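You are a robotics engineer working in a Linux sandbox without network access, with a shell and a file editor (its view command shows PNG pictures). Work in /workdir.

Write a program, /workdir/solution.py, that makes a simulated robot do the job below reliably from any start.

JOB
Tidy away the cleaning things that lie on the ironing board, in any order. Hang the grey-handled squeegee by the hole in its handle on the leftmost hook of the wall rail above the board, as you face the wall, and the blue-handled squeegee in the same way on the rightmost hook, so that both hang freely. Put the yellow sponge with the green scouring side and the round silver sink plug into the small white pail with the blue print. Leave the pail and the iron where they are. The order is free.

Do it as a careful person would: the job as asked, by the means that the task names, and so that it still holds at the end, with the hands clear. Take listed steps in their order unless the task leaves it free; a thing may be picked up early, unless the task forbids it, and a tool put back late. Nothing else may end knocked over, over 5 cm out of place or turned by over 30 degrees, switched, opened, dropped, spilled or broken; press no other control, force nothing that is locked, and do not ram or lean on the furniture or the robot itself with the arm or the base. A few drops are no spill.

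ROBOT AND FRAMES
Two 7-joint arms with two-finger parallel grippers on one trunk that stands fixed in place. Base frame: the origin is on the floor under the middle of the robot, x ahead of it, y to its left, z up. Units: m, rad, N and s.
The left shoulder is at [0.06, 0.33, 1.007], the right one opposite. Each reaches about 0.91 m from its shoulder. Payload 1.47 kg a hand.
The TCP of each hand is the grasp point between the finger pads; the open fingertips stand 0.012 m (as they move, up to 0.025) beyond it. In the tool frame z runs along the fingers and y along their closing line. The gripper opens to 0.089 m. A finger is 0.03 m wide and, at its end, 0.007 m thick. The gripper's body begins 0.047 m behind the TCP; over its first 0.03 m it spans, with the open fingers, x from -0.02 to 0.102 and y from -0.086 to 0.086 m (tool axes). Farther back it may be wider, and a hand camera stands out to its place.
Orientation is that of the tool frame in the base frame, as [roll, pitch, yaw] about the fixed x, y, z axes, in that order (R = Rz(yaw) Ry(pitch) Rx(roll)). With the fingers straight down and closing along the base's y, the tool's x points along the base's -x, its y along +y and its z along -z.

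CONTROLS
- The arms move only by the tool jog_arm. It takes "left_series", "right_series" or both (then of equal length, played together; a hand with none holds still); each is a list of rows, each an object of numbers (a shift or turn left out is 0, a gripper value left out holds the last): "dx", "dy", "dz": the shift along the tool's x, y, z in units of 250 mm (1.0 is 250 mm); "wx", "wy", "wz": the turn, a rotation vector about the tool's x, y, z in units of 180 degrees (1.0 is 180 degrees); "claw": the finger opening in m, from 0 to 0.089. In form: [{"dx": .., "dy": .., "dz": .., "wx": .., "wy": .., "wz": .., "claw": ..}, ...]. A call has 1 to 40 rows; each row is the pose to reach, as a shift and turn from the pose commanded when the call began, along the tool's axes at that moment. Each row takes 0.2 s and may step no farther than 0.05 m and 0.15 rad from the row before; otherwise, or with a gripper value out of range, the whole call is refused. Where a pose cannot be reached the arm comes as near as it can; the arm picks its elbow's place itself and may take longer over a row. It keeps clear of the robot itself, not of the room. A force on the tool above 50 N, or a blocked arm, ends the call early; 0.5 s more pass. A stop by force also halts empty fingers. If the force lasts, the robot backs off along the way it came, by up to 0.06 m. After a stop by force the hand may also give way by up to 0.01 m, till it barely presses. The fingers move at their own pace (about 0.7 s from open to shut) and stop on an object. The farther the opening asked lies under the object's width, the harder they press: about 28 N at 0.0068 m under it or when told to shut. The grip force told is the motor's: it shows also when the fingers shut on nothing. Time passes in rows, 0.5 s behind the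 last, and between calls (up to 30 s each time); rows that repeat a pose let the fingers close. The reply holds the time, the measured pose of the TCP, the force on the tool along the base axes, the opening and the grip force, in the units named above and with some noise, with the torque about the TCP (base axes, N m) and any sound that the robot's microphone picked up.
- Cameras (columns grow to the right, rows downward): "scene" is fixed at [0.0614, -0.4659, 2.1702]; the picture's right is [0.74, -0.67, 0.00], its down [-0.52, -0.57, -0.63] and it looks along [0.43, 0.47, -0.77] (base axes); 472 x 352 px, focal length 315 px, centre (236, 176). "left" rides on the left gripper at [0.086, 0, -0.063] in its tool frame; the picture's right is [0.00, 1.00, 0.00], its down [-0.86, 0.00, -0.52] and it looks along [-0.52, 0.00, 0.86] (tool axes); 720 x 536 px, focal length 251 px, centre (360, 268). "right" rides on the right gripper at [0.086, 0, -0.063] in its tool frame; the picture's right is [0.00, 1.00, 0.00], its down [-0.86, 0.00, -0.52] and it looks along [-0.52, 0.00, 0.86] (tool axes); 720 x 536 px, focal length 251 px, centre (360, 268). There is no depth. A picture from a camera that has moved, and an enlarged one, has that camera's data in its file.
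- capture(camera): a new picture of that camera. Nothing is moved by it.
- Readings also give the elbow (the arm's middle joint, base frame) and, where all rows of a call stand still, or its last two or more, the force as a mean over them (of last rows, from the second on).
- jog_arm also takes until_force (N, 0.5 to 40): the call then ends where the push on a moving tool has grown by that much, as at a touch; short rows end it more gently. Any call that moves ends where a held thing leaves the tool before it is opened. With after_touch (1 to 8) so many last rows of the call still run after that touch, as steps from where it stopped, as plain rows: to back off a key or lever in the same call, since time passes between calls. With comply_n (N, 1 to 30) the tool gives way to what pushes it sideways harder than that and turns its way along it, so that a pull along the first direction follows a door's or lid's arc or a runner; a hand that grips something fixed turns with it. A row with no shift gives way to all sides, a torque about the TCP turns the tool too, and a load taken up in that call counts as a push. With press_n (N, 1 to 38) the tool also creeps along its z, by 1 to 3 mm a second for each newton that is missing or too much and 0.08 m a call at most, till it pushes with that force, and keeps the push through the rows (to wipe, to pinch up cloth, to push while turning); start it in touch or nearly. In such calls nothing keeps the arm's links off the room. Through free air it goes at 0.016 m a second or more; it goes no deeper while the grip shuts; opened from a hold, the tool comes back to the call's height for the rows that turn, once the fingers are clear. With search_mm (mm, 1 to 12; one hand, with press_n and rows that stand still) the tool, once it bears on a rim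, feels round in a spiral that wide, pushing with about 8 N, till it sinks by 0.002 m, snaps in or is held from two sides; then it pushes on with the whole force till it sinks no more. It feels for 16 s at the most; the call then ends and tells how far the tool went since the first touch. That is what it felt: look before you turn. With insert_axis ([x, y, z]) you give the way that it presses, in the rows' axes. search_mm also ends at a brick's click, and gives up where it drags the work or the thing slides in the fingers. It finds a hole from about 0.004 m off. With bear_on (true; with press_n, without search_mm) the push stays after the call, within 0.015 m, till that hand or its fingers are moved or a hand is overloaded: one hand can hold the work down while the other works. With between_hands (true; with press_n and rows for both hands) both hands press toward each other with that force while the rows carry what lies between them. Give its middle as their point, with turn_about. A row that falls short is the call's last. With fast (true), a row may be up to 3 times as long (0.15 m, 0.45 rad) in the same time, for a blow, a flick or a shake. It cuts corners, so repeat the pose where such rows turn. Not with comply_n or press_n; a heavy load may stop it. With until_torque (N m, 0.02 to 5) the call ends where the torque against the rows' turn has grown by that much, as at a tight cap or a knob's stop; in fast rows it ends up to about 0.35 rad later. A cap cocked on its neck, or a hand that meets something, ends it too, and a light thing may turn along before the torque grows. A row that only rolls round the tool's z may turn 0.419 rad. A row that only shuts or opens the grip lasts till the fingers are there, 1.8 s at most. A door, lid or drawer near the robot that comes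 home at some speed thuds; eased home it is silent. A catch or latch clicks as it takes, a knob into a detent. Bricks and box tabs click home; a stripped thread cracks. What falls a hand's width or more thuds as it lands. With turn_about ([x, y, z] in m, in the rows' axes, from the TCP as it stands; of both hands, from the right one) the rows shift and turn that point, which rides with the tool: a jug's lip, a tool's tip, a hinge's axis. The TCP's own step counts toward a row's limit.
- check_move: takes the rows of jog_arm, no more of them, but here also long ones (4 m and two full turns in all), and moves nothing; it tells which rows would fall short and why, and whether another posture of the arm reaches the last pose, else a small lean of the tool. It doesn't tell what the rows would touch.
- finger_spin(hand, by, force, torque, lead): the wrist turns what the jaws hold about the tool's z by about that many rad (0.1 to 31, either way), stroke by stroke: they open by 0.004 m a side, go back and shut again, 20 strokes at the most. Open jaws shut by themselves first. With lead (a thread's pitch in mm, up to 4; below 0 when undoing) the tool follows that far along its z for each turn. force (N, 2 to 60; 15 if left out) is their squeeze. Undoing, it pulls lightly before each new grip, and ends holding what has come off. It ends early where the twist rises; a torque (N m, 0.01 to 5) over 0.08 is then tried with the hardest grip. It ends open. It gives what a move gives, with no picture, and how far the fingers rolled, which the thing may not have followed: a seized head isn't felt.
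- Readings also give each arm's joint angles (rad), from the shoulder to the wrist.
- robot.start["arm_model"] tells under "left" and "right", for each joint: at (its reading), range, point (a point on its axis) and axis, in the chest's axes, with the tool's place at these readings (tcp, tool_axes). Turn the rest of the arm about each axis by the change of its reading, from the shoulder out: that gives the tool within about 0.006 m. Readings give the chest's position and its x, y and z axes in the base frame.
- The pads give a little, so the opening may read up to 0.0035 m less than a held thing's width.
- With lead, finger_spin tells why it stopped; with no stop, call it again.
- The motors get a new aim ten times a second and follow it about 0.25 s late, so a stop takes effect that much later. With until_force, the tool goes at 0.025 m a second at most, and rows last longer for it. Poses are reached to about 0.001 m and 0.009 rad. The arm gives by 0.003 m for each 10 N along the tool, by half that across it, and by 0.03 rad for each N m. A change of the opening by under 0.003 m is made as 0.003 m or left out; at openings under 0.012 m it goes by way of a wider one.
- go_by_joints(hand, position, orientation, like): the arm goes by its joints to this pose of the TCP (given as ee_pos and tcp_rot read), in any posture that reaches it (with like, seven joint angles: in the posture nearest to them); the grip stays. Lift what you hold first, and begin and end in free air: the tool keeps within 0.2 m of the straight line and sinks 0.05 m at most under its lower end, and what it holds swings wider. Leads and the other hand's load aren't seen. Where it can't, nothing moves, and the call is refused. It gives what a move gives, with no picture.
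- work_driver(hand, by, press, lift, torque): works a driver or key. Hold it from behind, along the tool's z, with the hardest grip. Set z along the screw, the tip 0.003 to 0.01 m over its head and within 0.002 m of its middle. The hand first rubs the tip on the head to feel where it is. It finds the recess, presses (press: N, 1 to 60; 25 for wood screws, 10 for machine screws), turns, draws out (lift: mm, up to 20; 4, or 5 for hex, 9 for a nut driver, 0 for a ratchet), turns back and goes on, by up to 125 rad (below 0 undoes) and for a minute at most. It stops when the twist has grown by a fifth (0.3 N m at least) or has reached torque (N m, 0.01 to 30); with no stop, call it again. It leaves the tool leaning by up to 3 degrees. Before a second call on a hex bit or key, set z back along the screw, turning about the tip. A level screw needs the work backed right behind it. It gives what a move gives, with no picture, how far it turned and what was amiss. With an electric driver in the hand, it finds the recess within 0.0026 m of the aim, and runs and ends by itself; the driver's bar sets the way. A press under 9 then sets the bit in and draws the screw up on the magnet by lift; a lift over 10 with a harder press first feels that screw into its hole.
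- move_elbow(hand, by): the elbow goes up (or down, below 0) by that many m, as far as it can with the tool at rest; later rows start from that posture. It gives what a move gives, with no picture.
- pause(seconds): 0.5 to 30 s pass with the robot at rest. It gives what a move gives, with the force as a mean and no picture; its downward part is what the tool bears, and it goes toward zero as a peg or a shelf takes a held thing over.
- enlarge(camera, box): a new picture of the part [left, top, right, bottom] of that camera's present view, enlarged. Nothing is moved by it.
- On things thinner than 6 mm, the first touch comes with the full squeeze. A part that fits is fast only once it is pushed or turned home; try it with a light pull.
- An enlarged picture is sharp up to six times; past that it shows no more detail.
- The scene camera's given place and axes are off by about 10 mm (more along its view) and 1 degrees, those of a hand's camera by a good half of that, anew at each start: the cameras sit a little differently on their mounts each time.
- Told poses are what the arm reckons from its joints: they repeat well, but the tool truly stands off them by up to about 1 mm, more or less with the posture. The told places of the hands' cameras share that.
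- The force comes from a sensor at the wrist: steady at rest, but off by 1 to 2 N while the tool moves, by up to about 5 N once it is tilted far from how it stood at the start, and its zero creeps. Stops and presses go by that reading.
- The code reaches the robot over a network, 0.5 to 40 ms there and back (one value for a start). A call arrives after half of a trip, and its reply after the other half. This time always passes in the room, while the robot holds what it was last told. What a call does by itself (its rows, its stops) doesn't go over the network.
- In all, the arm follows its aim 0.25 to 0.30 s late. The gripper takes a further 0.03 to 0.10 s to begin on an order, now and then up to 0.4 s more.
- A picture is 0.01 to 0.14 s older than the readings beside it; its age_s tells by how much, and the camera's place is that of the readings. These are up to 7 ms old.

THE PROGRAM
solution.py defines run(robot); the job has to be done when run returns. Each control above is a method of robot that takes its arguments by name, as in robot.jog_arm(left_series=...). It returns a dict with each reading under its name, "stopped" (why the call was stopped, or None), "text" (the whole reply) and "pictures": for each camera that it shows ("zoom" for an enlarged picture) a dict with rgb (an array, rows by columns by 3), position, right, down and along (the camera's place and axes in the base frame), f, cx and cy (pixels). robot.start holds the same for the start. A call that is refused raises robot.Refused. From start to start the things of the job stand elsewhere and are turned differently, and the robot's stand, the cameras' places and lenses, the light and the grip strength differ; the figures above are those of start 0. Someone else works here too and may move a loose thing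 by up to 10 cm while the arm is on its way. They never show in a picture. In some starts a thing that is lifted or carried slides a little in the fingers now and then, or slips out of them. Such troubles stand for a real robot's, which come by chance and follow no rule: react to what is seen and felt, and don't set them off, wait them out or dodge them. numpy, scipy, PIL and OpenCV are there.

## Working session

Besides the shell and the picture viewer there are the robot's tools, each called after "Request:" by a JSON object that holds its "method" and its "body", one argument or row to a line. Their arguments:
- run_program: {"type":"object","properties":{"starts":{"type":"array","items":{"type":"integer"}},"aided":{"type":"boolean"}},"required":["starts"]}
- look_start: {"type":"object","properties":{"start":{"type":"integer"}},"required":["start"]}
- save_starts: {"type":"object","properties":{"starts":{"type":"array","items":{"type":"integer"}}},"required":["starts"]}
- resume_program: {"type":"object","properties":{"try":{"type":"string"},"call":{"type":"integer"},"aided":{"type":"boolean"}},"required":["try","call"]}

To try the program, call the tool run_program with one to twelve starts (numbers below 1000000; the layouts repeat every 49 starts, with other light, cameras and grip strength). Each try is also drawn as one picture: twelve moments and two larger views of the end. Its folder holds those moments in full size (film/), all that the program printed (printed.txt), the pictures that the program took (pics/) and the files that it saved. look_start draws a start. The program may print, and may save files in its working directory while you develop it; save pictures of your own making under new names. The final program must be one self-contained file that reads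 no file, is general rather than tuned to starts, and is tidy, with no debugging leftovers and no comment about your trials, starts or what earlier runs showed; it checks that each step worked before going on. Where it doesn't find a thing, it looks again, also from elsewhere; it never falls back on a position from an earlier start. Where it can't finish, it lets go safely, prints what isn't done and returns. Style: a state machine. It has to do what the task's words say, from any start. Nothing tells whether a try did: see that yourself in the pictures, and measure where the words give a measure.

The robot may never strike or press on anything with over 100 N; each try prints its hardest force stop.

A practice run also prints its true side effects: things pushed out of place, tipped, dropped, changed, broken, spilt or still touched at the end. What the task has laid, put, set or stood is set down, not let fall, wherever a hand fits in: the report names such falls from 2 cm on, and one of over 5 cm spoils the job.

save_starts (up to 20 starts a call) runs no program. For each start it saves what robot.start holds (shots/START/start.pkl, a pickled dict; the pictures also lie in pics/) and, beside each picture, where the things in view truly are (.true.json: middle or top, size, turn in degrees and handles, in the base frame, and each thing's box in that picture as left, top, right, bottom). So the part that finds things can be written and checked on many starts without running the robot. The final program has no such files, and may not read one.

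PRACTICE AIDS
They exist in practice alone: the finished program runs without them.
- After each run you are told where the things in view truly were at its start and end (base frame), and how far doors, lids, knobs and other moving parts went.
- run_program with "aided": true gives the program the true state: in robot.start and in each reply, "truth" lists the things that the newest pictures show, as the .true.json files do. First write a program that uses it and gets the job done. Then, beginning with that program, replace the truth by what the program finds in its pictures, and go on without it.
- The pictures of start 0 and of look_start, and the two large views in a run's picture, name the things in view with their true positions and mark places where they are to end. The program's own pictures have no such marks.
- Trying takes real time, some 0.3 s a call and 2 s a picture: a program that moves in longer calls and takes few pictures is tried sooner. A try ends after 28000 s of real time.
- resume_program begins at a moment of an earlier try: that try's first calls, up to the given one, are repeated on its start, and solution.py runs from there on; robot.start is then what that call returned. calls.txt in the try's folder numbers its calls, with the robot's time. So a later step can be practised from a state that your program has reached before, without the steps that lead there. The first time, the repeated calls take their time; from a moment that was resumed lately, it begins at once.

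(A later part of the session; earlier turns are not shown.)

View /workdir/runs/037_start213/film.png

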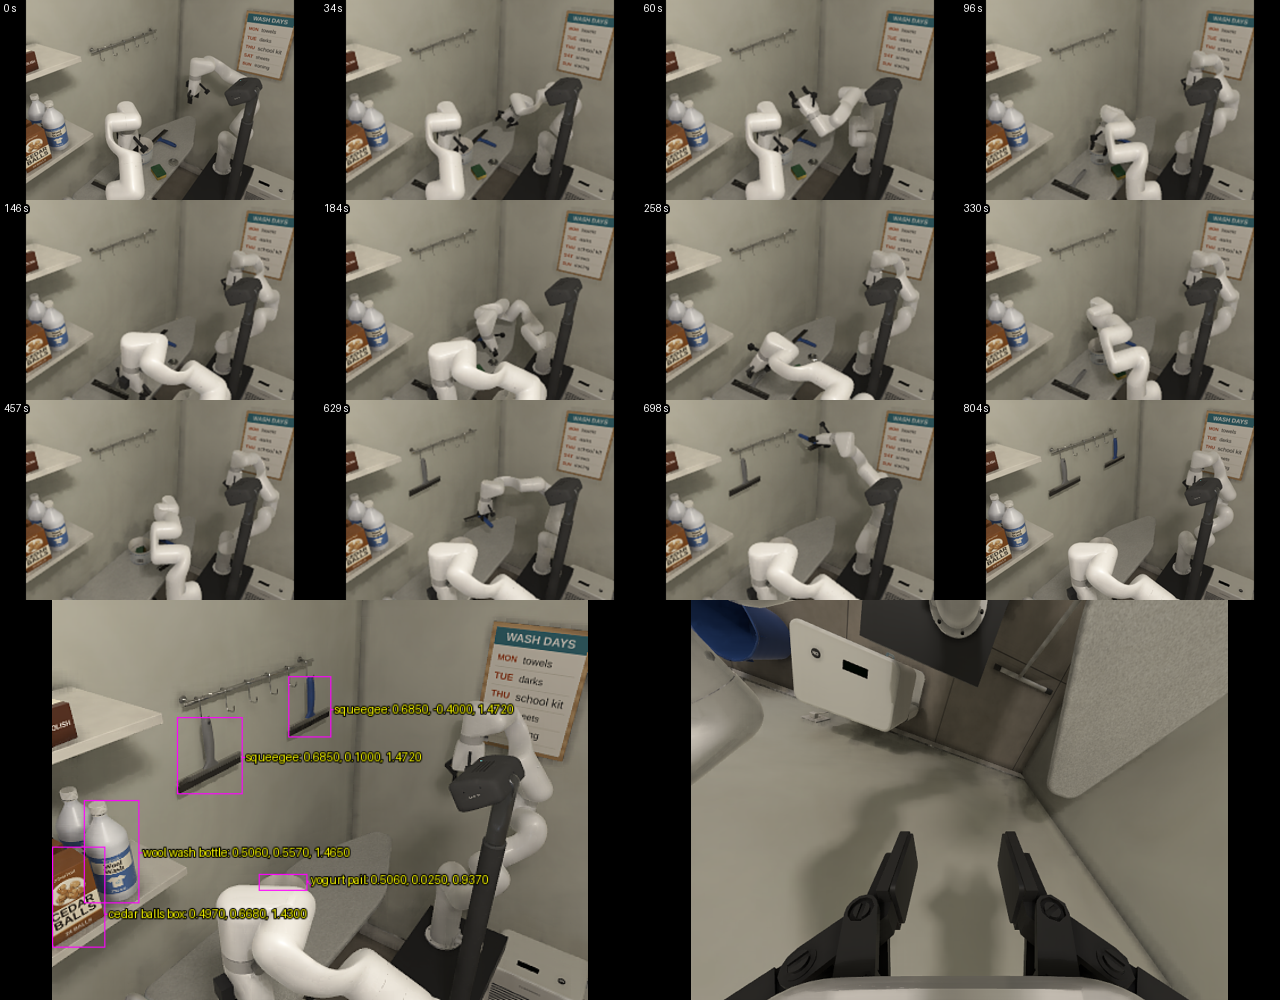

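```bash
cd /workdir && cat parts/p1*.py parts/p2*.py parts/p3*.py
```

```text
import collections
import itertools

import cv2
import numpy as np
from scipy.optimize import least_squares
from scipy.spatial.transform import Rotation

X, Y, Z = np.eye(3)
HANDS = ("left", "right")


class Trouble(Exception):
    """A step did not work; the state machine decides what comes next."""


# ---------------------------------------------------------------- geometry

def unit(v):
    v = np.asarray(v, float)
    return v / np.linalg.norm(v, axis=-1, keepdims=True)


def heading(angle):
    return np.array([np.cos(angle), np.sin(angle), 0.0])


def pose(position=(0, 0, 0), axes=None):
    t = np.eye(4)
    t[:3, 3] = position
    if axes is not None:
        t[:3, :3] = axes
    return t


def turn(vector):
    return pose(axes=Rotation.from_rotvec(vector).as_matrix())


def twist(six):
    """The pose with this shift (first three numbers) and rotation vector (last three); also for many at once."""
    six = np.asarray(six, float)
    t = np.zeros(six.shape[:-1] + (4, 4))
    t[..., :3, :3] = Rotation.from_rotvec(six[..., 3:]).as_matrix()
    t[..., :3, 3], t[..., 3, 3] = six[..., :3], 1
    return t


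def untwist(t):
    return np.r_[t[:3, 3], Rotation.from_matrix(t[:3, :3]).as_rotvec()]


def inverse(t):
    return pose(-t[:3, :3].T @ t[:3, 3], t[:3, :3].T)


def apply(t, points):
    return np.asarray(points, float) @ t[:3, :3].T + t[:3, 3]


def axes_from(z, x):
    """Axes with this z, and with x as near to the given x as it can be."""
    z = unit(z)
    x = unit(x - z * np.dot(x, z))
    return np.c_[x, np.cross(z, x), z]


def between(a, b, step, angle_step):
    """Poses from a (left out) to b, no farther apart than the steps."""
    six = untwist(inverse(a) @ b)
    count = int(max(1, np.ceil(np.linalg.norm(six[:3]) / step), np.ceil(np.linalg.norm(six[3:]) / angle_step)))
    return [a @ twist(six * k / count) for k in range(1, count + 1)]


def level(position, angle):
    """The pose at this position that is turned only about the vertical."""
    return pose(position) @ turn(angle * Z)


def bearing(t):
    return float(np.arctan2(t[1, 0], t[0, 0]))


def ring(radius, height, count=24):
    """A closed, level polygon round the z axis."""
    angles = np.linspace(0, 2 * np.pi, count + 1)
    return np.c_[radius * np.cos(angles), radius * np.sin(angles), np.full(count + 1, height)]


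def chain(a, b, radius, count):
    """Balls (x, y, z, radius) in a row from a to b."""
    return np.c_[np.linspace(a, b, count), np.full(count, radius)]


def moved_balls(t, balls):
    return np.c_[apply(t, balls[:, :3]), balls[:, 3]]


class Box:
    def __init__(self, frame, low, high):
        self.to_box = inverse(frame @ pose(np.add(low, high) / 2))
        self.half = np.subtract(high, low) / 2

    def distance(self, points):
        d = np.abs(apply(self.to_box, points)) - self.half
        return np.linalg.norm(np.maximum(d, 0), axis=-1) + np.minimum(d.max(-1), 0)


class Column:
    """An upright cylinder that reaches down to the floor; with an inner radius it is hollow."""

    def __init__(self, centre, radius, top, inner=None):
        self.centre, self.top = np.array(centre[:2]), top
        self.middle = 0 if inner is None else (radius + inner) / 2
        self.half = radius - self.middle

    def distance(self, points):
        out = np.abs(np.linalg.norm(points[..., :2] - self.centre, axis=-1) - self.middle) - self.half
        up = points[..., 2] - self.top
        return np.hypot(np.maximum(out, 0), np.maximum(up, 0)) + np.minimum(np.maximum(out, up), 0)


class Balls:
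    def __init__(self, balls):
        self.centres, self.radii = balls[:, :3], balls[:, 3]

    def distance(self, points):
        square = (points ** 2).sum(-1)[..., None] - 2 * points @ self.centres.T + (self.centres ** 2).sum(-1)
        return (np.sqrt(np.maximum(square, 0)) - self.radii).min(-1)


class Touchable:
    """An obstacle that the hand and its load are meant to come close to: only the arm has to keep off it."""

    def __init__(self, obstacle):
        self.distance = obstacle.distance


# ---------------------------------------------------------------- the arms' shape and kinematics

# Balls that cover the left arm's links with all joints at zero, from the shoulder. The right arm is its mirror image.
LINK_BALLS = [
    (1, chain([0, -0.085, 0], [0, -0.085, 0.11], 0.056, 3)),
    (1, chain([0, -0.035, 0.14], [0, 0, 0.17], 0.056, 2)),
    (2, chain([0.025, -0.02, 0.23], [0.0525, -0.045, 0.293], 0.055, 2)),
    (3, chain([0.0525, 0.02, 0.293], [0.0525, 0.085, 0.293], 0.054, 2)),
    (3, chain([0.02, 0.078, 0.335], [-0.012, 0.065, 0.375], 0.054, 2)),
    (3, chain([-0.025, 0, 0.37], [-0.025, 0, 0.46], 0.054, 3)),
    (4, chain([-0.025, 0.03, 0.51], [-0.025, 0.065, 0.555], 0.042, 2)),
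    (4, chain([-0.025, 0.07, 0.595], [-0.025, 0.07, 0.6355], 0.044, 2)),
    (5, chain([-0.025, -0.02, 0.6355], [-0.025, 0.02, 0.6355], 0.047, 2)),
    (5, chain([-0.063, 0, 0.625], [-0.101, 0, 0.61], 0.051, 2)),
    (5, chain([-0.101, 0, 0.66], [-0.101, 0, 0.715], 0.044, 2)),
]
SHOULDER_BALLS = 2
LINK_MARGIN = 0.025
JOINT_WEIGHTS = np.array([1.4, 1.4, 1.1, 1.0, 0.7, 0.7, 0.35])
WRIST_BEHIND_TCP, WRIST_OFFSET, WRIST_REACH = 0.2466, 0.076, 0.646
STRETCHED = 0.40
BENT = np.array([-9, -9, -9, STRETCHED + 0.3, -9, -9, -9])
SEED_RANGE = np.array([[-2.5, 2.5], [-1.4, 1.4], [-2.5, 2.5], [0.9, 2.0], [-2.8, 2.8], [-1.2, 2.4], [-2.8, 2.8]])
OPEN = 0.089
NO_LOAD = np.zeros((0, 4))
ROBOT_BODY = [Column([0.06, 0.33], 0.07, 0.98), Column([0.06, -0.33], 0.07, 0.98), Column([-0.12, 0], 0.035, 1.55),
              Box(np.eye(4), [-0.2, -0.1, 1.49], [0.04, 0.1, 1.66])]


def posture_distance(a, b):
    return np.linalg.norm((a - b) * JOINT_WEIGHTS, axis=-1)


def finger_reach(gap):
    """How far the fingertips stand beyond the TCP at this opening."""
    return float(np.interp(gap, [0, 0.02, 0.04, 0.06, 0.075, OPEN], [0.025, 0.025, 0.0238, 0.0208, 0.017, 0.012]))


def hand_balls(gap):
    """Balls that cover the gripper and its camera, in the tool frame."""
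    half, tip = gap / 2, finger_reach(gap)
    knuckle = np.array([0, np.interp(gap, [0, 0.06, OPEN], [0.043, 0.066, 0.074]), -0.044 - 0.3 * gap])
    side = np.vstack([
        chain([-0.009, half + 0.003, tip - 0.008], [0.009, half + 0.003, tip - 0.008], 0.008, 2),
        chain([0, half + 0.005, tip - 0.025], [0, half + 0.008, tip - 0.044], 0.014, 2),
        chain(knuckle / 2 + [0, half / 2 + 0.004, tip / 2 - 0.022], knuckle, 0.013, 2),
        chain([0, 0.024, -0.078], [0, 0.012, -0.125], 0.038, 2)])
    return np.vstack([side, side * [1, -1, 1, 1],
                      [[-0.04, 0, -0.105, 0.028], [0.058, 0, -0.11, 0.014], [0.094, 0, -0.078, 0.026]]])


def finger_hulls(gap):
    """Sets of points that enclose the fingers and their levers as the hand's camera sees them, in the tool frame."""
    half, tip = gap / 2, finger_reach(gap)
    finger = [(half - 0.0005, tip + 0.001), (half + 0.009, tip + 0.001), (half + 0.016, tip - 0.04), (half - 0.0005, tip - 0.045)]
    lever = [(half + 0.005, tip - 0.04), (half + 0.018, tip - 0.035), (half + 0.035, -0.07), (0.008 + 0.3 * half, -0.07)]
    return [np.array([[x, side * y, z] for x in (-0.016, 0.016) for y, z in part]) for part in (finger, lever) for side in (1, -1)]


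class Kinematics:
    """Forward and inverse kinematics of one arm, for many postures at once."""

    def __init__(self, start, hand):
        model = start["arm_model"][hand]
        chest = pose(start["chest position"], np.array(start["chest axes"]).T)
        self.rest = np.array(model["at"])
        self.limits = np.array(model["range"])
        self.points = apply(chest, model["point"])
        self.axes = unit(model["axis"]) @ chest[:3, :3].T
        tool_axes = np.array(model["tool_axes"])
        self.tool = chest @ pose(model["tcp"], axes_from(tool_axes[2], tool_axes[0]))
        self.shoulder = self.points[0]
        self.cross = [np.cross(np.eye(3), axis) for axis in self.axes]
        upright = self.links(np.zeros((1, 7)))[0]
        mirror = [1, 1 if hand == "left" else -1, 1, 1]
        self.balls = [(link, moved_balls(inverse(upright[link]) @ pose(self.shoulder), balls * mirror))
                      for link, balls in LINK_BALLS]
        self.ball_link = np.concatenate([np.full(len(balls), link) for link, balls in self.balls])
        self.ball_radius = np.concatenate([balls[:, 3] for _, balls in self.balls])

    def links(self, q):
        """How each link has moved from where it stands at the model's readings."""
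        out = np.zeros((len(q), 7, 4, 4))
        step, total = np.tile(np.eye(4), (len(q), 1, 1)), np.eye(4)
        for i, k in enumerate(self.cross):
            angle = (q[:, i] - self.rest[i])[:, None, None]
            step[:, :3, :3] = np.eye(3) + np.sin(angle) * k + (1 - np.cos(angle)) * (k @ k)
            step[:, :3, 3] = self.points[i] - step[:, :3, :3] @ self.points[i]
            out[:, i] = total = total @ step
        return out

    def tool_pose(self, q):
        return self.links(np.atleast_2d(q))[:, 6] @ self.tool

    def solve(self, targets, q, rounds, margin):
        """Least joint motion from each posture to its target; also tells which ones got there."""
        for left in range(rounds, -1, -1):
            links = self.links(q)
            tool = links[:, 6] @ self.tool
            spin = np.cross(tool[:, :3, :3], targets[..., :3, :3], axis=-2).sum(-1) / 2
            error = np.c_[targets[..., :3, 3] - tool[:, :3, 3], 0.3 * spin]
            miss = np.linalg.norm(error, axis=1)
            if not left or miss.max() < 2e-4:
                break
            axes = np.einsum("nijk,ik->nij", links[:, :, :3, :3], self.axes)
            points = np.einsum("nijk,ik->nij", links[:, :, :3, :3], self.points) + links[:, :, :3, 3]
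            jacobian = np.concatenate([np.cross(axes, tool[:, None, :3, 3] - points), 0.3 * axes], 2)
            square = jacobian.transpose(0, 2, 1) @ jacobian + 2e-4 * np.eye(6)
            step = (jacobian @ np.linalg.solve(square, error[..., None]))[..., 0]
            step /= np.maximum(1, np.abs(step).max(1) / 0.5)[:, None]
            q = np.clip(q + step, self.limits[:, 0] + margin, self.limits[:, 1] - margin)
        aligned = (tool[:, :3, :3] * targets[..., :3, :3]).sum((1, 2)) > 2
        return q, (miss < 1e-3) & aligned

    def within_reach(self, tools):
        """Whether the wrist, with its sideways offset turned to the shoulder, is near enough for these tool poses."""
        wrist = tools[..., :3, 3] - WRIST_BEHIND_TCP * tools[..., :3, 2] - self.shoulder
        along = (wrist * tools[..., :3, 2]).sum(-1)
        across = np.linalg.norm(np.cross(wrist, tools[..., :3, 2]), axis=-1)
        return np.hypot(across - WRIST_OFFSET, along) < WRIST_REACH

    def link_points(self, links):
        return np.concatenate([balls[:, :3] @ links[:, link, :3, :3].transpose(0, 2, 1) + links[:, link, None, :3, 3]
                               for link, balls in self.balls], 1)

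    def body(self, q, tool_balls):
        """All the balls of the arm, the hand and its load in one posture."""
        links = self.links(np.atleast_2d(q))
        return np.vstack([np.c_[self.link_points(links)[0], self.ball_radius],
                          moved_balls(links[0, 6] @ self.tool, tool_balls)])

    def clearance(self, q, tool_balls, obstacles):
        """The room that is left round arm, hand and load in each posture."""
        links = self.links(q)
        tool = links[:, 6] @ self.tool
        arm = self.link_points(links)
        hand = tool_balls[:, :3] @ tool[:, :3, :3].transpose(0, 2, 1) + tool[:, None, :3, 3]
        points = np.concatenate([arm, hand], 1)
        radius = np.r_[self.ball_radius + LINK_MARGIN, tool_balls[:, 3]]
        room = np.full(len(q), 1.0)
        for obstacle in obstacles:
            part = slice(SHOULDER_BALLS, len(self.ball_radius) if isinstance(obstacle, Touchable) else None)
            room = np.minimum(room, (obstacle.distance(points[:, part]) - radius[part]).min(1))
        outer = np.r_[self.ball_link >= 3, np.ones(len(tool_balls), bool)]
        for part in ROBOT_BODY:
            room = np.minimum(room, (part.distance(points[:, outer]) - radius[outer]).min(1))
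        for near, far in ((self.ball_link <= 3, np.r_[self.ball_link < 0, np.ones(len(tool_balls), bool)]),
                          (self.ball_link <= 1, np.r_[self.ball_link >= 4, np.zeros(len(tool_balls), bool)])):
            a, b = arm[:, near], points[:, far]
            square = (a ** 2).sum(-1)[:, :, None] - 2 * a @ b.transpose(0, 2, 1) + (b ** 2).sum(-1)[:, None]
            gaps = np.sqrt(np.maximum(square, 0)) - self.ball_radius[near, None] - radius[far]
            room = np.minimum(room, gaps.min((1, 2)) - 0.01)
        return room

    def slack(self, q):
        """How far each posture is from the joints' ends and from a stretched elbow."""
        ends = np.minimum(q - self.limits[:, 0], self.limits[:, 1] - q).min(-1)
        return np.minimum(ends, q[..., 3] - STRETCHED)


# ---------------------------------------------------------------- cameras

class View:
    """A picture with its camera.

    `mount` corrects the told pose of the camera, in its own axes; `cast` is the tint in which it sees grey.
    """

    def __init__(self, picture, mount, cast):
        self.rgb, self.cast = picture["rgb"], cast
        self.told = pose(picture["position"], axes_from(picture["along"], np.asarray(picture["right"], float)))
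        self.f, self.centre = picture["f"], np.array([picture["cx"], picture["cy"]], float)
        self.size = np.array(self.rgb.shape[1::-1])
        self.clear = np.ones(self.rgb.shape[:2], np.uint8)
        self.blurred = {}
        self.remount(mount)

    def remount(self, mount):
        self.pose = self.told @ twist(mount)
        self.eye = self.pose[:3, 3]
        return self

    def depth(self, points):
        return (points - self.eye) @ self.pose[:3, 2]

    def project(self, points):
        local = (np.asarray(points) - self.eye) @ self.pose[:3, :3]
        return self.centre + self.f * local[..., :2] / np.maximum(local[..., 2:], 1e-4)

    def rays(self, pixels):
        flat = (np.asarray(pixels, float) - self.centre) / self.f
        return unit(np.concatenate([flat, np.ones_like(flat[..., :1])], -1) @ self.pose[:3, :3].T)

    def on_plane(self, pixels, height):
        rays = self.rays(pixels)
        return self.eye + rays * ((height - self.eye[2]) / rays[..., 2:])

    def hide_hull(self, points):
        """Marks what these points enclose in the picture as unseen."""
        pixels = np.clip(self.project(points), -2e4, 2e4).astype(np.int32)
        cv2.fillConvexPoly(self.clear, cv2.convexHull(pixels), 0)

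    def hide(self, balls):
        for ball in balls[self.depth(balls[:, :3]) > balls[:, 3]]:
            self.hide_hull(ball[:3] + ring(ball[3] + 0.002, 0, 12) @ axes_from(ball[:3] - self.eye, self.pose[:3, 1]).T)
        return self

    def sample(self, image, pixels, border=cv2.BORDER_REPLICATE):
        grid = (np.clip(pixels, -10, 1e4) - 0.5).astype(np.float32).reshape(-1, *pixels.shape[-2:])
        values = cv2.remap(image, grid, None, cv2.INTER_LINEAR, borderMode=border)
        return values.reshape(pixels.shape[:-1] + image.shape[2:])

    def sees(self, pixels):
        return self.sample(self.clear, pixels, cv2.BORDER_CONSTANT) > 0

    def shades(self, sigma):
        """The logarithm of the blurred colours: its steps do not depend on the brightness of the light."""
        level = int(np.clip(round(2 * np.log2(sigma)), -2, 8))
        if level not in self.blurred:
            self.blurred[level] = np.log(blur(self.rgb.astype(np.float32), 2 ** (level / 2)) + 12)
        return self.blurred[level]

    def tint(self, points):
        """Above zero where the picture is yellow or green at these points, below it where blue; NaN where unseen."""
        pixels = self.project(points)
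        shades = self.sample(self.shades(1), pixels)
        return np.where(self.sees(pixels), shades[..., 1] - shades[..., 2] - self.cast, np.nan)


def plane_grid(frame, low, high, cell):
    """Points of the frame's xy plane; rows run along its x and columns along its y."""
    x, y = np.meshgrid(np.arange(low[0], high[0], cell), np.arange(low[1], high[1], cell), indexing="ij")
    return apply(frame, np.stack([x, y, np.zeros_like(x)], -1))


def blur(image, sigma):
    return cv2.GaussianBlur(image, (0, 0), sigma)


def peak(scores):
    """Row and column of the best score, to a fraction of a cell; None where it lies on the border."""
    i, j = np.unravel_index(scores.argmax(), scores.shape)
    if not (0 < i < scores.shape[0] - 1 and 0 < j < scores.shape[1] - 1):
        return None
    return np.array([k + (a - c) / min(2 * (a + c - 2 * b), -1e-9)
                     for k, (a, b, c) in ((i, scores[i - 1:i + 2, j]), (j, scores[i, j - 1:j + 2]))])


def fabric_matches(views, patch_frame, search):
    """Pixels at which pairs of views show the same speck of the board's cover."""
    cell, half = 0.001, 16
    grid = plane_grid(patch_frame, [-0.19, -0.22], [0.19, 0.22], cell)
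    maps = []
    for view in views:
        pixels = view.project(grid)
        flat = view.sample(view.shades(0.5).mean(-1), pixels)
        maps.append(np.clip(blur(flat, 0.8) - blur(flat, 3), -0.035, 0.035) * view.sees(pixels))
    spots = list(itertools.product(*(range(half + search, cells - half - search, 24) for cells in grid.shape[:2])))
    matches = []
    for a, b in itertools.combinations(range(len(views)), 2):
        found = []
        for i, j in spots:
            patch = maps[a][i - half:i + half + 1, j - half:j + half + 1]
            if patch.std() < 1e-3 or (patch == 0).any() or (np.abs(patch) > 0.0349).mean() > 0.05:
                continue
            reach = half + search
            scores = cv2.matchTemplate(maps[b][i - reach:i + reach + 1, j - reach:j + reach + 1], patch,
                                       cv2.TM_CCOEFF_NORMED)
            best = peak(scores)
            if best is not None and scores.max() > 0.5:
                found.append([grid[i, j], grid[i, j] + patch_frame[:3, :2] @ (best - search) * cell])
        if found:
            found = np.array(found)
            matches.append((a, b, views[a].project(found[:, 0]), views[b].project(found[:, 1])))
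    return matches
```

```bash
cd /workdir && cat parts/p4*.py parts/p5*.py
```

```text
# ---------------------------------------------------------------- finding a known shape by its edges

class Outline:
    """The edges of a thing in its own frame, given as (corners, bulge, weight) for each line.

    A line with a bulge runs inside a rounded part, whose silhouette is seen that far to its right.
    """

    def __init__(self, step, *lines):
        points, tangents, bulges, weights = [], [], [], []
        for corners, bulge, weight in lines:
            corners = np.asarray(corners, float)
            runs = np.diff(corners, axis=0)
            along = np.r_[0, np.cumsum(np.linalg.norm(runs, axis=1))]
            count = max(int(along[-1] / step), len(runs))
            at = (np.arange(count) + 0.5) * along[-1] / count
            points.append(np.stack([np.interp(at, along, column) for column in corners.T], 1))
            tangents.append(unit(runs)[np.searchsorted(along, at) - 1])
            bulges.append(np.full(count, bulge))
            weights.append(np.full(count, weight / count))
        self.points, self.tangents = np.vstack(points), np.vstack(tangents)
        self.bulges, self.weights = np.concatenate(bulges), np.concatenate(weights)
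        self.weights /= self.weights.sum()

    def edges(self, view, frames, width):
        """For each pose and point: how surely the picture has an edge there (0 to 1), and whether it is in view."""
        axes = frames[:, :3, :3].transpose(0, 2, 1)
        points = self.points @ axes + frames[:, None, :3, 3]
        side = unit(np.cross(points - view.eye, self.tangents @ axes))
        scale = view.f / max(np.median(view.depth(points[0])), 0.05)
        width = max(width, 0.8 / scale)
        image = view.shades(0.6 * width * scale)
        outer, inner = (view.project(points + side * (self.bulges[:, None] + offset)) for offset in (width, -width))
        step = np.linalg.norm(view.sample(image, outer) - view.sample(image, inner), axis=-1)
        return step / (step + EDGE_STEP), view.sees(outer) & view.sees(inner)

    def score(self, views, frames, width):
        """How well each pose fits; the nearer a view, the more it counts."""
        sure, seen = np.array([self.edges(view, frames, width) for view in views]).transpose(1, 0, 2, 3)
        share = seen * np.array([np.linalg.norm(view.eye - frames[0, :3, 3]) ** -4 for view in views])[:, None, None]
        return ((sure * share).sum(0) / (share.sum(0) + 1e-9) + UNSEEN_EDGE * ~seen.any(0)) @ self.weights

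    def fit(self, views, frame, spread, finest, rounds=14, pivot=np.zeros(3)):
        """The pose near the frame that fits the pictures best.

        `spread` tells how far the thing may be shifted along its axes, and turned round them at the pivot.
        """
        def varied(amounts):
            return frame @ pose(pivot) @ twist(amounts * spread) @ pose(-pivot)

        random = np.random.default_rng(0)
        farthest = max(max(spread[:3]), max(spread[3:]) * np.linalg.norm(pivot))
        widths = np.geomspace(max(0.3 * farthest, finest), finest, rounds - 4)
        mean, cover = np.zeros(6), np.eye(6)
        for width in np.r_[widths, [finest] * 4]:
            trials = mean + random.normal(size=(180, 6)) @ np.linalg.cholesky(cover + 1e-9 * np.eye(6)).T
            trials[0] = mean
            scores = self.score(views, varied(trials), width) - 0.002 * (trials ** 2).sum(1)
            best = trials[np.argsort(-scores)[:18]]
            mean = np.average(best, axis=0, weights=0.8 ** np.arange(18))
            cover = 0.25 * cover + 0.9 * np.cov(best.T)
        return varied(mean)

    def quality(self, views, frame, width):
        """By how much the edges stand out at this pose above those at poses beside it."""
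        shifts = np.vstack([np.zeros(3), np.random.default_rng(0).normal(size=(24, 3)) * 6 * width])
        scores = self.score(views, np.array([pose(shift) @ frame for shift in shifts]), width)
        return scores[0] - np.median(scores[1:])

    def share_seen(self, views, frame):
        return np.any([self.edges(view, frame[None], 0)[1][0] for view in views], 0) @ self.weights

    def seek(self, views, plane, low, high, cell, angles, count, lay=np.eye(4)):
        """Likely poses with their scores, the best first, in this part of the plane and turned by one of the angles.

        `lay` is the thing's pose on the plane before it is shifted and turned.
        """
        tangents = self.tangents @ lay[:3, :3].T
        bulges = np.where(self.bulges > 0, np.maximum(self.bulges, cell), 0)
        flat = apply(lay, self.points) + bulges[:, None] * unit(np.cross(tangents, Z) + 1e-9)
        rim = int(np.linalg.norm(flat[:, :2], axis=1).max() / cell) + 2
        height = self.weights @ flat[:, 2]
        grid = plane_grid(plane @ pose(height * Z), np.subtract(low, rim * cell), np.add(high, rim * cell), cell)
        maps = edge_maps(views, grid, cell)
        rows, columns = np.subtract(grid.shape[:2], 2 * rim)
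        scores = np.zeros((len(angles), rows, columns), np.float32)
        for total, angle in zip(scores, angles):
            cells = np.round(apply(turn(angle * Z), flat)[:, :2] / cell).astype(int) + rim
            runs = np.round((np.arctan2(tangents[:, 1], tangents[:, 0]) + angle) / np.pi * 8).astype(int) % 8
            for (i, j), run, weight in zip(cells, runs, self.weights):
                total += np.float32(weight) * maps[run, i:i + rows, j:j + columns]
        found = []
        for _ in range(count):
            k, i, j = np.unravel_index(scores.argmax(), scores.shape)
            found.append((scores[k, i, j], plane @ level([low[0] + i * cell, low[1] + j * cell, 0], angles[k]) @ lay))
            alike = np.cos(np.asarray(angles) - angles[k]) > 0.9
            scores[alike, max(i - 6, 0):i + 7, max(j - 6, 0):j + 7] = -1
        return found


EDGE_STEP = 0.15
UNSEEN_EDGE = 0.2


def edge_maps(views, grid, cell):
    """For eight directions: how surely an edge runs that way at each point of the grid."""
    total, weights = np.zeros((8,) + grid.shape[:2], np.float32), np.full(grid.shape[:2], 1e-3, np.float32)
    for view in views:
        pixels = view.project(grid)
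        distance = np.linalg.norm(grid - view.eye, axis=-1)
        seen = cv2.erode(view.sees(pixels).astype(np.uint8), np.ones((3, 3)))
        if not seen.any():
            continue
        flat = view.sample(view.shades(0.45 * cell * view.f / np.median(distance[seen > 0])), pixels)
        down, across = (cv2.Sobel(flat, -1, dx, dy) / 4 for dx, dy in ((0, 1), (1, 0)))
        steps = np.array([np.linalg.norm(across * np.cos(a) - down * np.sin(a), axis=-1)
                          for a in np.arange(8) * np.pi / 8])
        sure = steps / (steps + EDGE_STEP)
        weight = (seen / distance ** 2).astype(np.float32)
        total += weight * (sure - 0.7 * np.roll(sure, 4, 0))
        weights += weight
    return total / weights


# ---------------------------------------------------------------- the shapes of the things

def mirrored(half):
    """A line and its mirror image across the x axis, joined."""
    half = np.array(half, float)
    return np.vstack([half * [1, -1, 1], half[::-1]])


# The board's frame: on its top, at the middle of its square end; x points to the wall and y to the left.
BOARD_HEIGHT_GUESS = 0.88
BOARD_ALONG = np.array([0, 0.008, 0.03, 0.72, 0.80, 0.90, 1.0, 1.08, 1.107, 1.117])
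BOARD_HALF_WIDTH = np.array([0.16, 0.181, 0.189, 0.189, 0.175, 0.136, 0.093, 0.058, 0.04, 0.015])
BOARD = Outline(0.02, (np.c_[np.r_[BOARD_HALF_WIDTH, -BOARD_HALF_WIDTH[::-1], BOARD_HALF_WIDTH[0]],
                             -np.r_[BOARD_ALONG, BOARD_ALONG[::-1], 0], np.full(21, -0.004)], 0, 1))

# A squeegee's frame: in the middle of its hole; x points away from the blade and z along the hole.
SQUEEGEE_HEIGHT = 0.014
HANDLE_EDGE = mirrored([[-0.108, 0.005, -0.002], [-0.08, 0.0058, -0.001], [-0.06, 0.0065, 0], [-0.04, 0.0066, 0],
                        [-0.02, 0.0062, 0], [0.0, 0.0054, 0], [0.003, 0.0049, 0], [0.0053, 0.0034, 0], [0.0066, 0.0012, 0]])
HOLE_RIM = ring(0.0044, 0.009, 24)
BLADE_EDGES = [(np.array(line) * [1, side, 1], 0, weight) for side in (1, -1) for line, weight in (
    ([[-0.168, 0, -0.007], [-0.168, 0.123, -0.007]], 1), ([[-0.1465, 0, -0.003], [-0.1465, 0.123, -0.003]], 1),
    ([[-0.1305, 0.03, -0.01], [-0.1305, 0.123, -0.01]], 0.4), ([[-0.166, 0.123, -0.007], [-0.136, 0.123, -0.005]], 0.7))]
SQUEEGEE = Outline(0.007, (HANDLE_EDGE, 0.008, 3), (HOLE_RIM, 0, 0.8), *BLADE_EDGES)

HANDLE = Outline(0.002, (HANDLE_EDGE[1:-1], 0.0081, 3), (HANDLE_EDGE[5:-5], 0.0081, 1), (HOLE_RIM, 0, 1.2))

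# Plug, sponge and pail have their frames under their middles.
PLUG_HEIGHT = 0.027
PLUG = Outline(0.005, (ring(0.0335, 0.004), 0, 3), (ring(0.0272, 0.007), 0, 1.2), (ring(0.006, 0.022, 12), 0.004, 1))
PAIL_RADIUS, PAIL_HEIGHT, PAIL_FLOOR, PAIL_TAPER = 0.081, 0.115, 0.004, 0.087
PAIL = Outline(0.006, (ring(PAIL_RADIUS, PAIL_HEIGHT), 0, 1))
SPONGE_SIZE = np.array([0.095, 0.065, 0.032])

# A hook's frame: in the middle of its bow; x points to the wall and y to the left. The rail's is its leftmost hook's.
HOOK_COUNT, HOOK_SPACING, WALL_BEHIND_HOOK = 6, 0.1, 0.07
RAIL_LENGTH = (HOOK_COUNT - 1) * HOOK_SPACING
HOOK_WIRE = np.array([[-0.015, 0, 0.0173], [-0.0148, 0, 0.005], [-0.0127, 0, 0.0005], [-0.008, 0, -0.0017],
                      [0.007, 0, -0.0017], [0.0118, 0, 0.0005], [0.0138, 0, 0.005], [0.0138, 0, 0.046]])
HOOK_TIP, WIRE_RADIUS = HOOK_WIRE[0], 0.0017
SHANK = np.linspace([0.0138, 0, 0.003], [0.0138, 0, 0.06], 8)
BAR = np.array([[0.023, 0.04, 0.054], [0.023, -RAIL_LENGTH - 0.04, 0.054]])


def wire(corners, radius, weight):
    return [(corners, radius, weight / 2), (corners[::-1], radius, weight / 2)]


HOOK = Outline(0.0015, *wire(HOOK_WIRE[:4], WIRE_RADIUS, 3), *wire(HOOK_WIRE[3:], WIRE_RADIUS, 3),
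               (HOOK_TIP + np.outer([-0.001, 0.001], Y), 0, 0.6))
RAIL = Outline(0.012, *wire(BAR, 0.006, 2),
               *(line for k in range(HOOK_COUNT) for line in wire(SHANK - k * HOOK_SPACING * Y, WIRE_RADIUS, 1)))


# A grip: the tool's pose in the thing's frame, and the openings before it, at the thing's sides and when squeezing.
Grip = collections.namedtuple("Grip", "pose opening width squeeze cost")
DOWN = pose(axes=np.diag([1.0, -1, -1]))
FINGER_HALF_WIDTH, PAD_BEHIND_TIP = 0.015, 0.008


def leaning(lean):
    """Fingers down, then leant so that they point toward x and the camera's side comes up."""
    return turn(-np.radians(lean) * Y) @ DOWN


def make_grip(along, floor, lean, spin, width, squeeze, cost):
    """The pads close at this place along x, and the fingertips' lowest corners stay at the floor's height."""
    up = floor + FINGER_HALF_WIDTH * abs(np.sin(np.radians(lean))) + PAD_BEHIND_TIP * np.cos(np.radians(lean))
    tool = level([along, 0, up], np.radians(spin)) @ leaning(lean) @ pose((PAD_BEHIND_TIP - finger_reach(width)) * Z)
    return Grip(tool, min(width + 0.024, OPEN), width, squeeze, cost)


# A way in which a thing may lie: `lay` is its pose on the board, `marks` are points that show its colour.
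Shape = collections.namedtuple("Shape", "outline lay angles marks balls grips")

HANDLE_WIDTH, HANDLE_FLOOR = 0.029, 0.003 - SQUEEGEE_HEIGHT
PADS_ON_HANDLE = (finger_reach(HANDLE_WIDTH) - PAD_BEHIND_TIP) * Z
HANGING_GRIPS = [make_grip(along, HANDLE_FLOOR, lean, 0, HANDLE_WIDTH, 0, cost)
                 for along, lean, cost in ((-0.08, 48, 0.1), (-0.08, 54, 0), (-0.085, 60, 0.1), (-0.087, 66, 0.4))]
SQUEEGEE_SHAPE = Shape(
    SQUEEGEE, pose(SQUEEGEE_HEIGHT * Z), np.radians(np.arange(0, 360, 4)), np.linspace([-0.02, 0, 0.009], [-0.1, 0, 0.007], 9),
    np.vstack([chain([0, 0, 0], [-0.12, 0, -0.002], 0.015, 8), chain([-0.149, -0.11, -0.006], [-0.149, 0.11, -0.006], 0.02, 10)]),
    [make_grip(-0.088, HANDLE_FLOOR, lean, spin, HANDLE_WIDTH, 0, abs(lean) / 100)
     for lean in (-35, -18, 0, 18, 35, 52, 64) for spin in (0, 180)])
PAIL_SHAPE = Shape(PAIL, np.eye(4), [0], ring(0.07, PAIL_HEIGHT, 8), np.array([[0, 0, 0, PAIL_RADIUS - 0.01]]), [])
PLUG_SHAPE = Shape(PLUG, np.eye(4), [0], ring(0.02, 0.01, 8), np.c_[ring(0.021, 0.013, 8), np.full(9, 0.013)],
                   [make_grip(0, 0.013, lean, spin, 0.02, 0, cost)
                    for lean, cost in ((18, 0), (30, 0.5)) for spin in range(0, 360, 30)])


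def sponge_shape(size):
    corners = np.array([[1, 1, 2], [-1, 1, 2], [-1, -1, 2], [1, -1, 2], [1, 1, 2]]) * size / 2
    spots = [np.linspace(0.016 - side / 2, side / 2 - 0.016, int(side / 0.02)) for side in size]
    balls = np.array([[x, y, z + size[2] / 2, 0.017] for x, y, z in itertools.product(*spots)])
    grips = [make_grip(-back * size[0] * np.cos(np.radians(spin)), size[2] - 0.02, lean, spin, size[1], size[1] - 0.015,
                       abs(lean) / 80 + back)
             for lean, back in ((0, 0), (12, 0), (-12, 0), (25, 0), (25, 0.25), (40, 0.25), (55, 0.25)) for spin in (0, 180)]
    return Shape(Outline(0.005, (corners - 0.002 * Z, 0, 1)), np.eye(4), np.radians(np.arange(0, 180, 5)),
                 corners * [0.7, 0.6, 1], balls, grips)


SPONGE_SHAPES = [sponge_shape(SPONGE_SIZE[order]) for order in ([0, 1, 2], [0, 2, 1], [1, 2, 0])]
```

```bash
cd /workdir && cat parts/p6*.py
```

```text
# ---------------------------------------------------------------- moving the arms

Option = collections.namedtuple("Option", "cost index q")
BODY_IN_VIEW = 0.95
FEELING_STEP = 0.0006


class Arm:
    """One arm with its hand and camera."""

    def __init__(self, rig, hand):
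        self.rig, self.robot, self.hand = rig, rig.robot, hand
        self.kin = Kinematics(rig.robot.start, hand)
        self.aim = self.pose
        self.load = NO_LOAD
        self.mount = np.zeros(6)
        self.cast = 0.0
        self.calibrations = 0
        self.arrival, self.shunned = self.q, []
        self.first_view = self.view(rig.robot.start["pictures"][hand])
        self.told_camera = inverse(self.pose) @ self.first_view.told

    def reading(self, name):
        return np.array(self.rig.readings[f"{self.hand}_{name}"], float)

    @property
    def pose(self):
        return pose(self.reading("ee_pos"), Rotation.from_euler("xyz", self.reading("tcp_rot")).as_matrix())

    @property
    def q(self):
        return self.reading("joint angles")

    @property
    def gap(self):
        return float(self.reading("finger_gap"))

    @property
    def camera(self):
        """The camera's pose in the tool frame."""
        return self.told_camera @ twist(self.mount)

    @property
    def other(self):
        return self.rig.arms["left" if self.hand == "right" else "right"]

    def tool_balls(self):
        return np.vstack([hand_balls(self.gap), self.load])

    def body(self):
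        return self.kin.body(self.q, self.tool_balls())

    def obstacle(self):
        return [Balls(self.body() + [0, 0, 0, 0.02])]

    # looking

    def view(self, picture):
        view = View(picture, self.mount, self.cast)
        view.clear[int(view.centre[1] + BODY_IN_VIEW * view.f):] = 0
        for hull in finger_hulls(self.gap):
            view.hide_hull(apply(self.pose, hull))
        return view

    def look(self):
        """A picture, with the hand at rest, of what is seen past the fingers, their load and the other arm."""
        self.wait(0.5)
        picture = self.rig.note(self.robot.capture(camera=self.hand))["pictures"][self.hand]
        return self.view(picture).hide(self.other.body()).hide(moved_balls(self.pose, self.load))

    def look_closely(self, points):
        """An enlarged picture that holds these points."""
        whole = self.first_view
        local = apply(inverse(self.pose @ self.camera), points)
        pixels = whole.centre + whole.f * local[:, :2] / np.maximum(local[:, 2:], 0.01)
        span = whole.size * np.clip((np.ptp(pixels, axis=0) / whole.size).max(), 1 / 6, 1)
        corner = np.clip((pixels.min(0) + pixels.max(0) - span) / 2, 0, whole.size - span)
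        box = [int(round(v)) for v in np.r_[corner, corner + span]]
        return self.view(self.rig.note(self.robot.enlarge(camera=self.hand, box=box))["pictures"]["zoom"])

    def viewpoint(self, eye, target, camera_side):
        """The tool pose that puts the camera at the eye, looking at the target, on that side of the hand."""
        lens = self.camera
        axes = axes_from(np.subtract(target, eye), np.asarray(camera_side, float)) @ axes_from(lens[:3, 2], X).T
        return pose(eye - axes @ lens[:3, 3], axes)

    # straight moves

    def jog(self, targets, **options):
        """One row for each pose; returns why the arm stopped early, or None."""
        for first in range(0, len(targets), 40):
            batch = targets[first:first + 40]
            sixes = [untwist(inverse(self.aim) @ target) / [0.25, 0.25, 0.25, np.pi, np.pi, np.pi] for target in batch]
            rows = [dict(zip(("dx", "dy", "dz", "wx", "wy", "wz"), map(float, six))) for six in sixes]
            stopped = self.call(self.robot.jog_arm, **{f"{self.hand}_series": rows}, **options)
            fell_short = "out of reach" in self.rig.readings["text"] or self.miss(batch[-1]) > 0.006
            self.aim = self.pose if stopped or fell_short else batch[-1]
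            if stopped:
                return stopped
        return None

    def call(self, control, **arguments):
        try:
            return self.rig.note(control(**arguments))["stopped"]
        except self.robot.Refused as refusal:
            raise Trouble(f"a move of the {self.hand} arm was refused: {refusal}") from None

    def miss(self, target):
        six = untwist(inverse(self.pose) @ target)
        return np.linalg.norm(six[:3]) + 0.05 * np.linalg.norm(six[3:])

    def slide(self, *targets, step=0.03, **options):
        rows = [self.aim]
        for target in targets:
            rows += between(rows[-1], target, step, min(0.12, 8 * step))
        return self.jog(rows[1:], **options)

    def move(self, *targets, step=0.03):
        """A straight move through free air."""
        stopped = self.slide(*targets, step=step)
        if not stopped and self.miss(targets[-1]) > 0.006:
            stopped = self.slide(targets[-1], step=step)
        if stopped or self.miss(targets[-1]) > 0.01:
            self.shun()
            raise Trouble(f"the {self.hand} hand did not get there: {stopped or 'out of reach'}")

    def settle(self, target, point=(0, 0, 0), within=0.0004):
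        """Works off what is left between the target and the measured place of this point of the tool."""
        for _ in range(3):
            left = apply(target, point) - apply(self.pose, point)
            if np.linalg.norm(left) < within:
                return
            self.jog([pose(left) @ self.aim])
            self.aim = target

    def lower(self, target, force):
        """Goes gently to the target or to the first touch; returns by how much it stayed above the target."""
        self.slide(target, step=0.005, until_force=force)
        return self.pose[2, 3] - target[2, 3]

    def claw(self, gap):
        self.call(self.robot.jog_arm, **{f"{self.hand}_series": [{"claw": float(gap)}]})

    def wait(self, seconds):
        self.call(self.robot.pause, seconds=seconds)

    def force(self):
        self.wait(0.5)
        return self.reading("ft_force")

    def feel(self, way, farthest, force):
        """Goes that way in very small steps till it is held with this force; False where nothing holds it."""
        unloaded = self.force()
        for _ in range(int(farthest / FEELING_STEP)):
            self.move(pose(FEELING_STEP * way) @ self.aim)
            met = (unloaded - self.force()) @ way
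            note("feel", round(met, 1))
            if met > force:
                return True
        return False

    # planning

    def postures(self, targets, seeds):
        """Postures for each of the target poses: the target's index and the joint angles."""
        index = np.repeat(np.arange(len(targets)), seeds)
        spread = np.tile(np.linspace(0, 1, seeds) ** 0.4, len(targets))[:, None]
        anywhere = self.rig.random.uniform(*SEED_RANGE.T, (len(index), 7))
        q, reached = self.kin.solve(targets[index], self.q + spread * (anywhere - self.q), 30, 0.2)
        return index[reached], q[reached]

    def track(self, paths, q, tool_balls, obstacles):
        """Follows pose paths as straight moves do; gives the least room and the least slack on each."""
        room, slack = np.full(len(q), 1.0), np.full(len(q), 1.0)
        q = q.copy()
        for k in range(paths.shape[1]):
            live = np.flatnonzero((slack > 0) & (room > -0.03))
            if not len(live):
                break
            after, reached = self.kin.solve(paths[live, k], q[live], 10, 0.0)
            smooth = np.abs(after - q[live]).max(1) < 0.8
            slack[live] = np.minimum(slack[live], np.where(reached & smooth, self.kin.slack(after), -1))
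            room[live] = np.minimum(room[live], self.kin.clearance(after, tool_balls, obstacles))
            q[live] = after
        return room, slack

    def can_follow(self, path, obstacles):
        """Whether straight moves lead from the present posture along this path."""
        dense = [self.pose]
        for target in path:
            dense += between(dense[-1], target, 0.03, 0.15)
        room, slack = self.track(np.array([dense[1:]]), self.q[None], self.tool_balls(), obstacles)
        return room[0] > -0.008 and slack[0] > 0.08

    def shun(self):
        """The posture in which this path was begun did not serve: later plans prefer others."""
        self.shunned.append(self.arrival)

    def options(self, paths, obstacles, tool_balls, costs, effort):
        """Ways to follow one of these pose paths (of equal length), the best first; effort counts the postures tried."""
        paths = np.asarray(paths)
        near = np.flatnonzero(self.kin.within_reach(paths).all(1))
        if not len(near):
            return []
        index, q = self.postures(paths[near, 0], int(np.clip(effort // len(near), 4, 80)))
        index = near[index]
        room, slack = self.track(paths[index], q, tool_balls, obstacles)
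        cost = (0.15 * posture_distance(q, self.q) + 40 * np.maximum(0.03 - room, 0) + 3 * np.maximum(0.5 - slack, 0)
                + np.asarray(costs)[index] + 2 * sum(posture_distance(q, other) < 0.35 for other in self.shunned))
        return [Option(cost[k], index[k], q[k]) for k in np.argsort(cost) if room[k] > 0 and slack[k] > 0.15]

    def route(self, goal, obstacles):
        """Postures that lead to the goal through free air, or None: two random trees grow till they meet."""
        start, balls, random = self.q, self.tool_balls(), self.rig.random
        ends = self.kin.clearance(np.array([start, goal]), balls, obstacles)

        def advance(a, b):
            q = np.linspace(a, b, int(posture_distance(a, b) / 0.05) + 2)
            needed = np.minimum(0.03, np.minimum(ends[0] + 0.04 * posture_distance(q, start),
                                                 ends[1] + 0.04 * posture_distance(q, goal)) - 0.004)
            blocked = np.flatnonzero(self.kin.clearance(q, balls, obstacles) < needed)
            return (q[max(blocked[0] - 3, 0)], False) if len(blocked) else (b, True)

        def grow(tree, target):
            branch = tree[np.argmin(posture_distance(np.array([branch[-1] for branch in tree]), target))]
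            end, arrived = advance(branch[-1], target)
            tree.append(branch + [end])
            return arrived

        def shorten(path):
            kept = [0]
            while kept[-1] < len(path) - 1:
                kept.append(next(k for k in range(len(path) - 1, kept[-1], -1)
                                 if k == kept[-1] + 1 or advance(path[kept[-1]], path[k])[1]))
            return [path[k] for k in kept]

        trees = [[start]], [[goal]]
        for attempt in range(260):
            one, two = trees[attempt % 2], trees[1 - attempt % 2]
            if attempt:
                sample = start + random.uniform() * (goal - start) + random.normal(0, 0.3 + attempt / 200, 7)
                grow(one, np.clip(sample, self.kin.limits[:, 0] + 0.3, self.kin.limits[:, 1] - 0.2).clip(BENT))
            if grow(two, one[-1][-1]):
                path = trees[0][-1] + trees[1][-1][-2::-1]
                for _ in range(3):
                    path = shorten(path)
                    path = [q for a, b in zip(path, path[1:]) for q in np.linspace(a, b, 3, endpoint=False)] + [goal]
                    path = shorten(path[::-1])[::-1]
                return path[1:]
        return None

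    def travel(self, route):
        """Goes along a route; False where the robot refuses a step or takes another posture.

        Straight moves are the more foreseeable, so they are used for as long as they keep to the route's postures.
        """
        corners = [self.q] + route
        ahead = [q for a, b in zip(corners, corners[1:])
                 for q in np.linspace(a, b, int(posture_distance(a, b) / 0.15) + 2)[1:]]
        while ahead:
            tools, q, count = self.kin.tool_pose(np.array(ahead)), self.q[None], 0
            while count < len(ahead):
                after, reached = self.kin.solve(tools[count], q, 10, 0.0)
                if not reached[0] or posture_distance(after[0], ahead[count]) > 0.25 or self.kin.slack(after[0]) < 0.1:
                    break
                q, count = after, count + 1
            if count:
                self.move(*tools[:count], step=0.04)
                TR.jogged(self, q[0], ahead[count - 1], count)
            else:
                count = min(3, len(ahead))
                if not self.go_by_joints(ahead[count - 1]):
                    return False
            if posture_distance(self.q, ahead[count - 1]) > 0.5:
                return False
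            ahead = ahead[count:]
        return True

    def go_by_joints(self, q):
        target = self.kin.tool_pose(q)[0]
        try:
            stopped = self.call(self.robot.go_by_joints, hand=self.hand, position=target[:3, 3].tolist(),
                                orientation=Rotation.from_matrix(target[:3, :3]).as_euler("xyz").tolist(), like=q.tolist())
        except Trouble as trouble:
            print(trouble)
            return False
        self.aim = self.pose if stopped else target
        if stopped:
            raise Trouble(f"the {self.hand} arm was stopped on its way: {stopped}")
        return True

    def go(self, options, obstacles):
        """Goes to the first posture of the best option that has a free route; returns that option's index."""
        tried = []
        for option in options:
            if len(tried) < 6 and all(posture_distance(option.q, q) > 0.3 for q in tried):
                tried.append(option.q)
                route = self.route(option.q, obstacles + self.other.obstacle())
                if route is not None and self.travel(route):
                    self.arrival = self.q
                    return option.index
        raise Trouble(f"the {self.hand} arm finds no free way")

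    def go_along(self, ways, obstacles, on_the_way, effort):
        """Goes to the beginning of the best of these ways (cost, pose path) and returns its index."""
        costs, paths = zip(*ways)
        return self.go(self.options(paths, obstacles + self.other.obstacle(), hand_balls(self.gap), costs, effort), on_the_way)


class Rig:
    """The robot and its newest readings."""

    def __init__(self, robot):
        self.robot = robot
        self.readings = dict(robot.start)
        self.random = np.random.default_rng(0)
        self.arms = {hand: Arm(self, hand) for hand in HANDS}

    def note(self, reply):
        self.readings.update(reply)
        return reply
```

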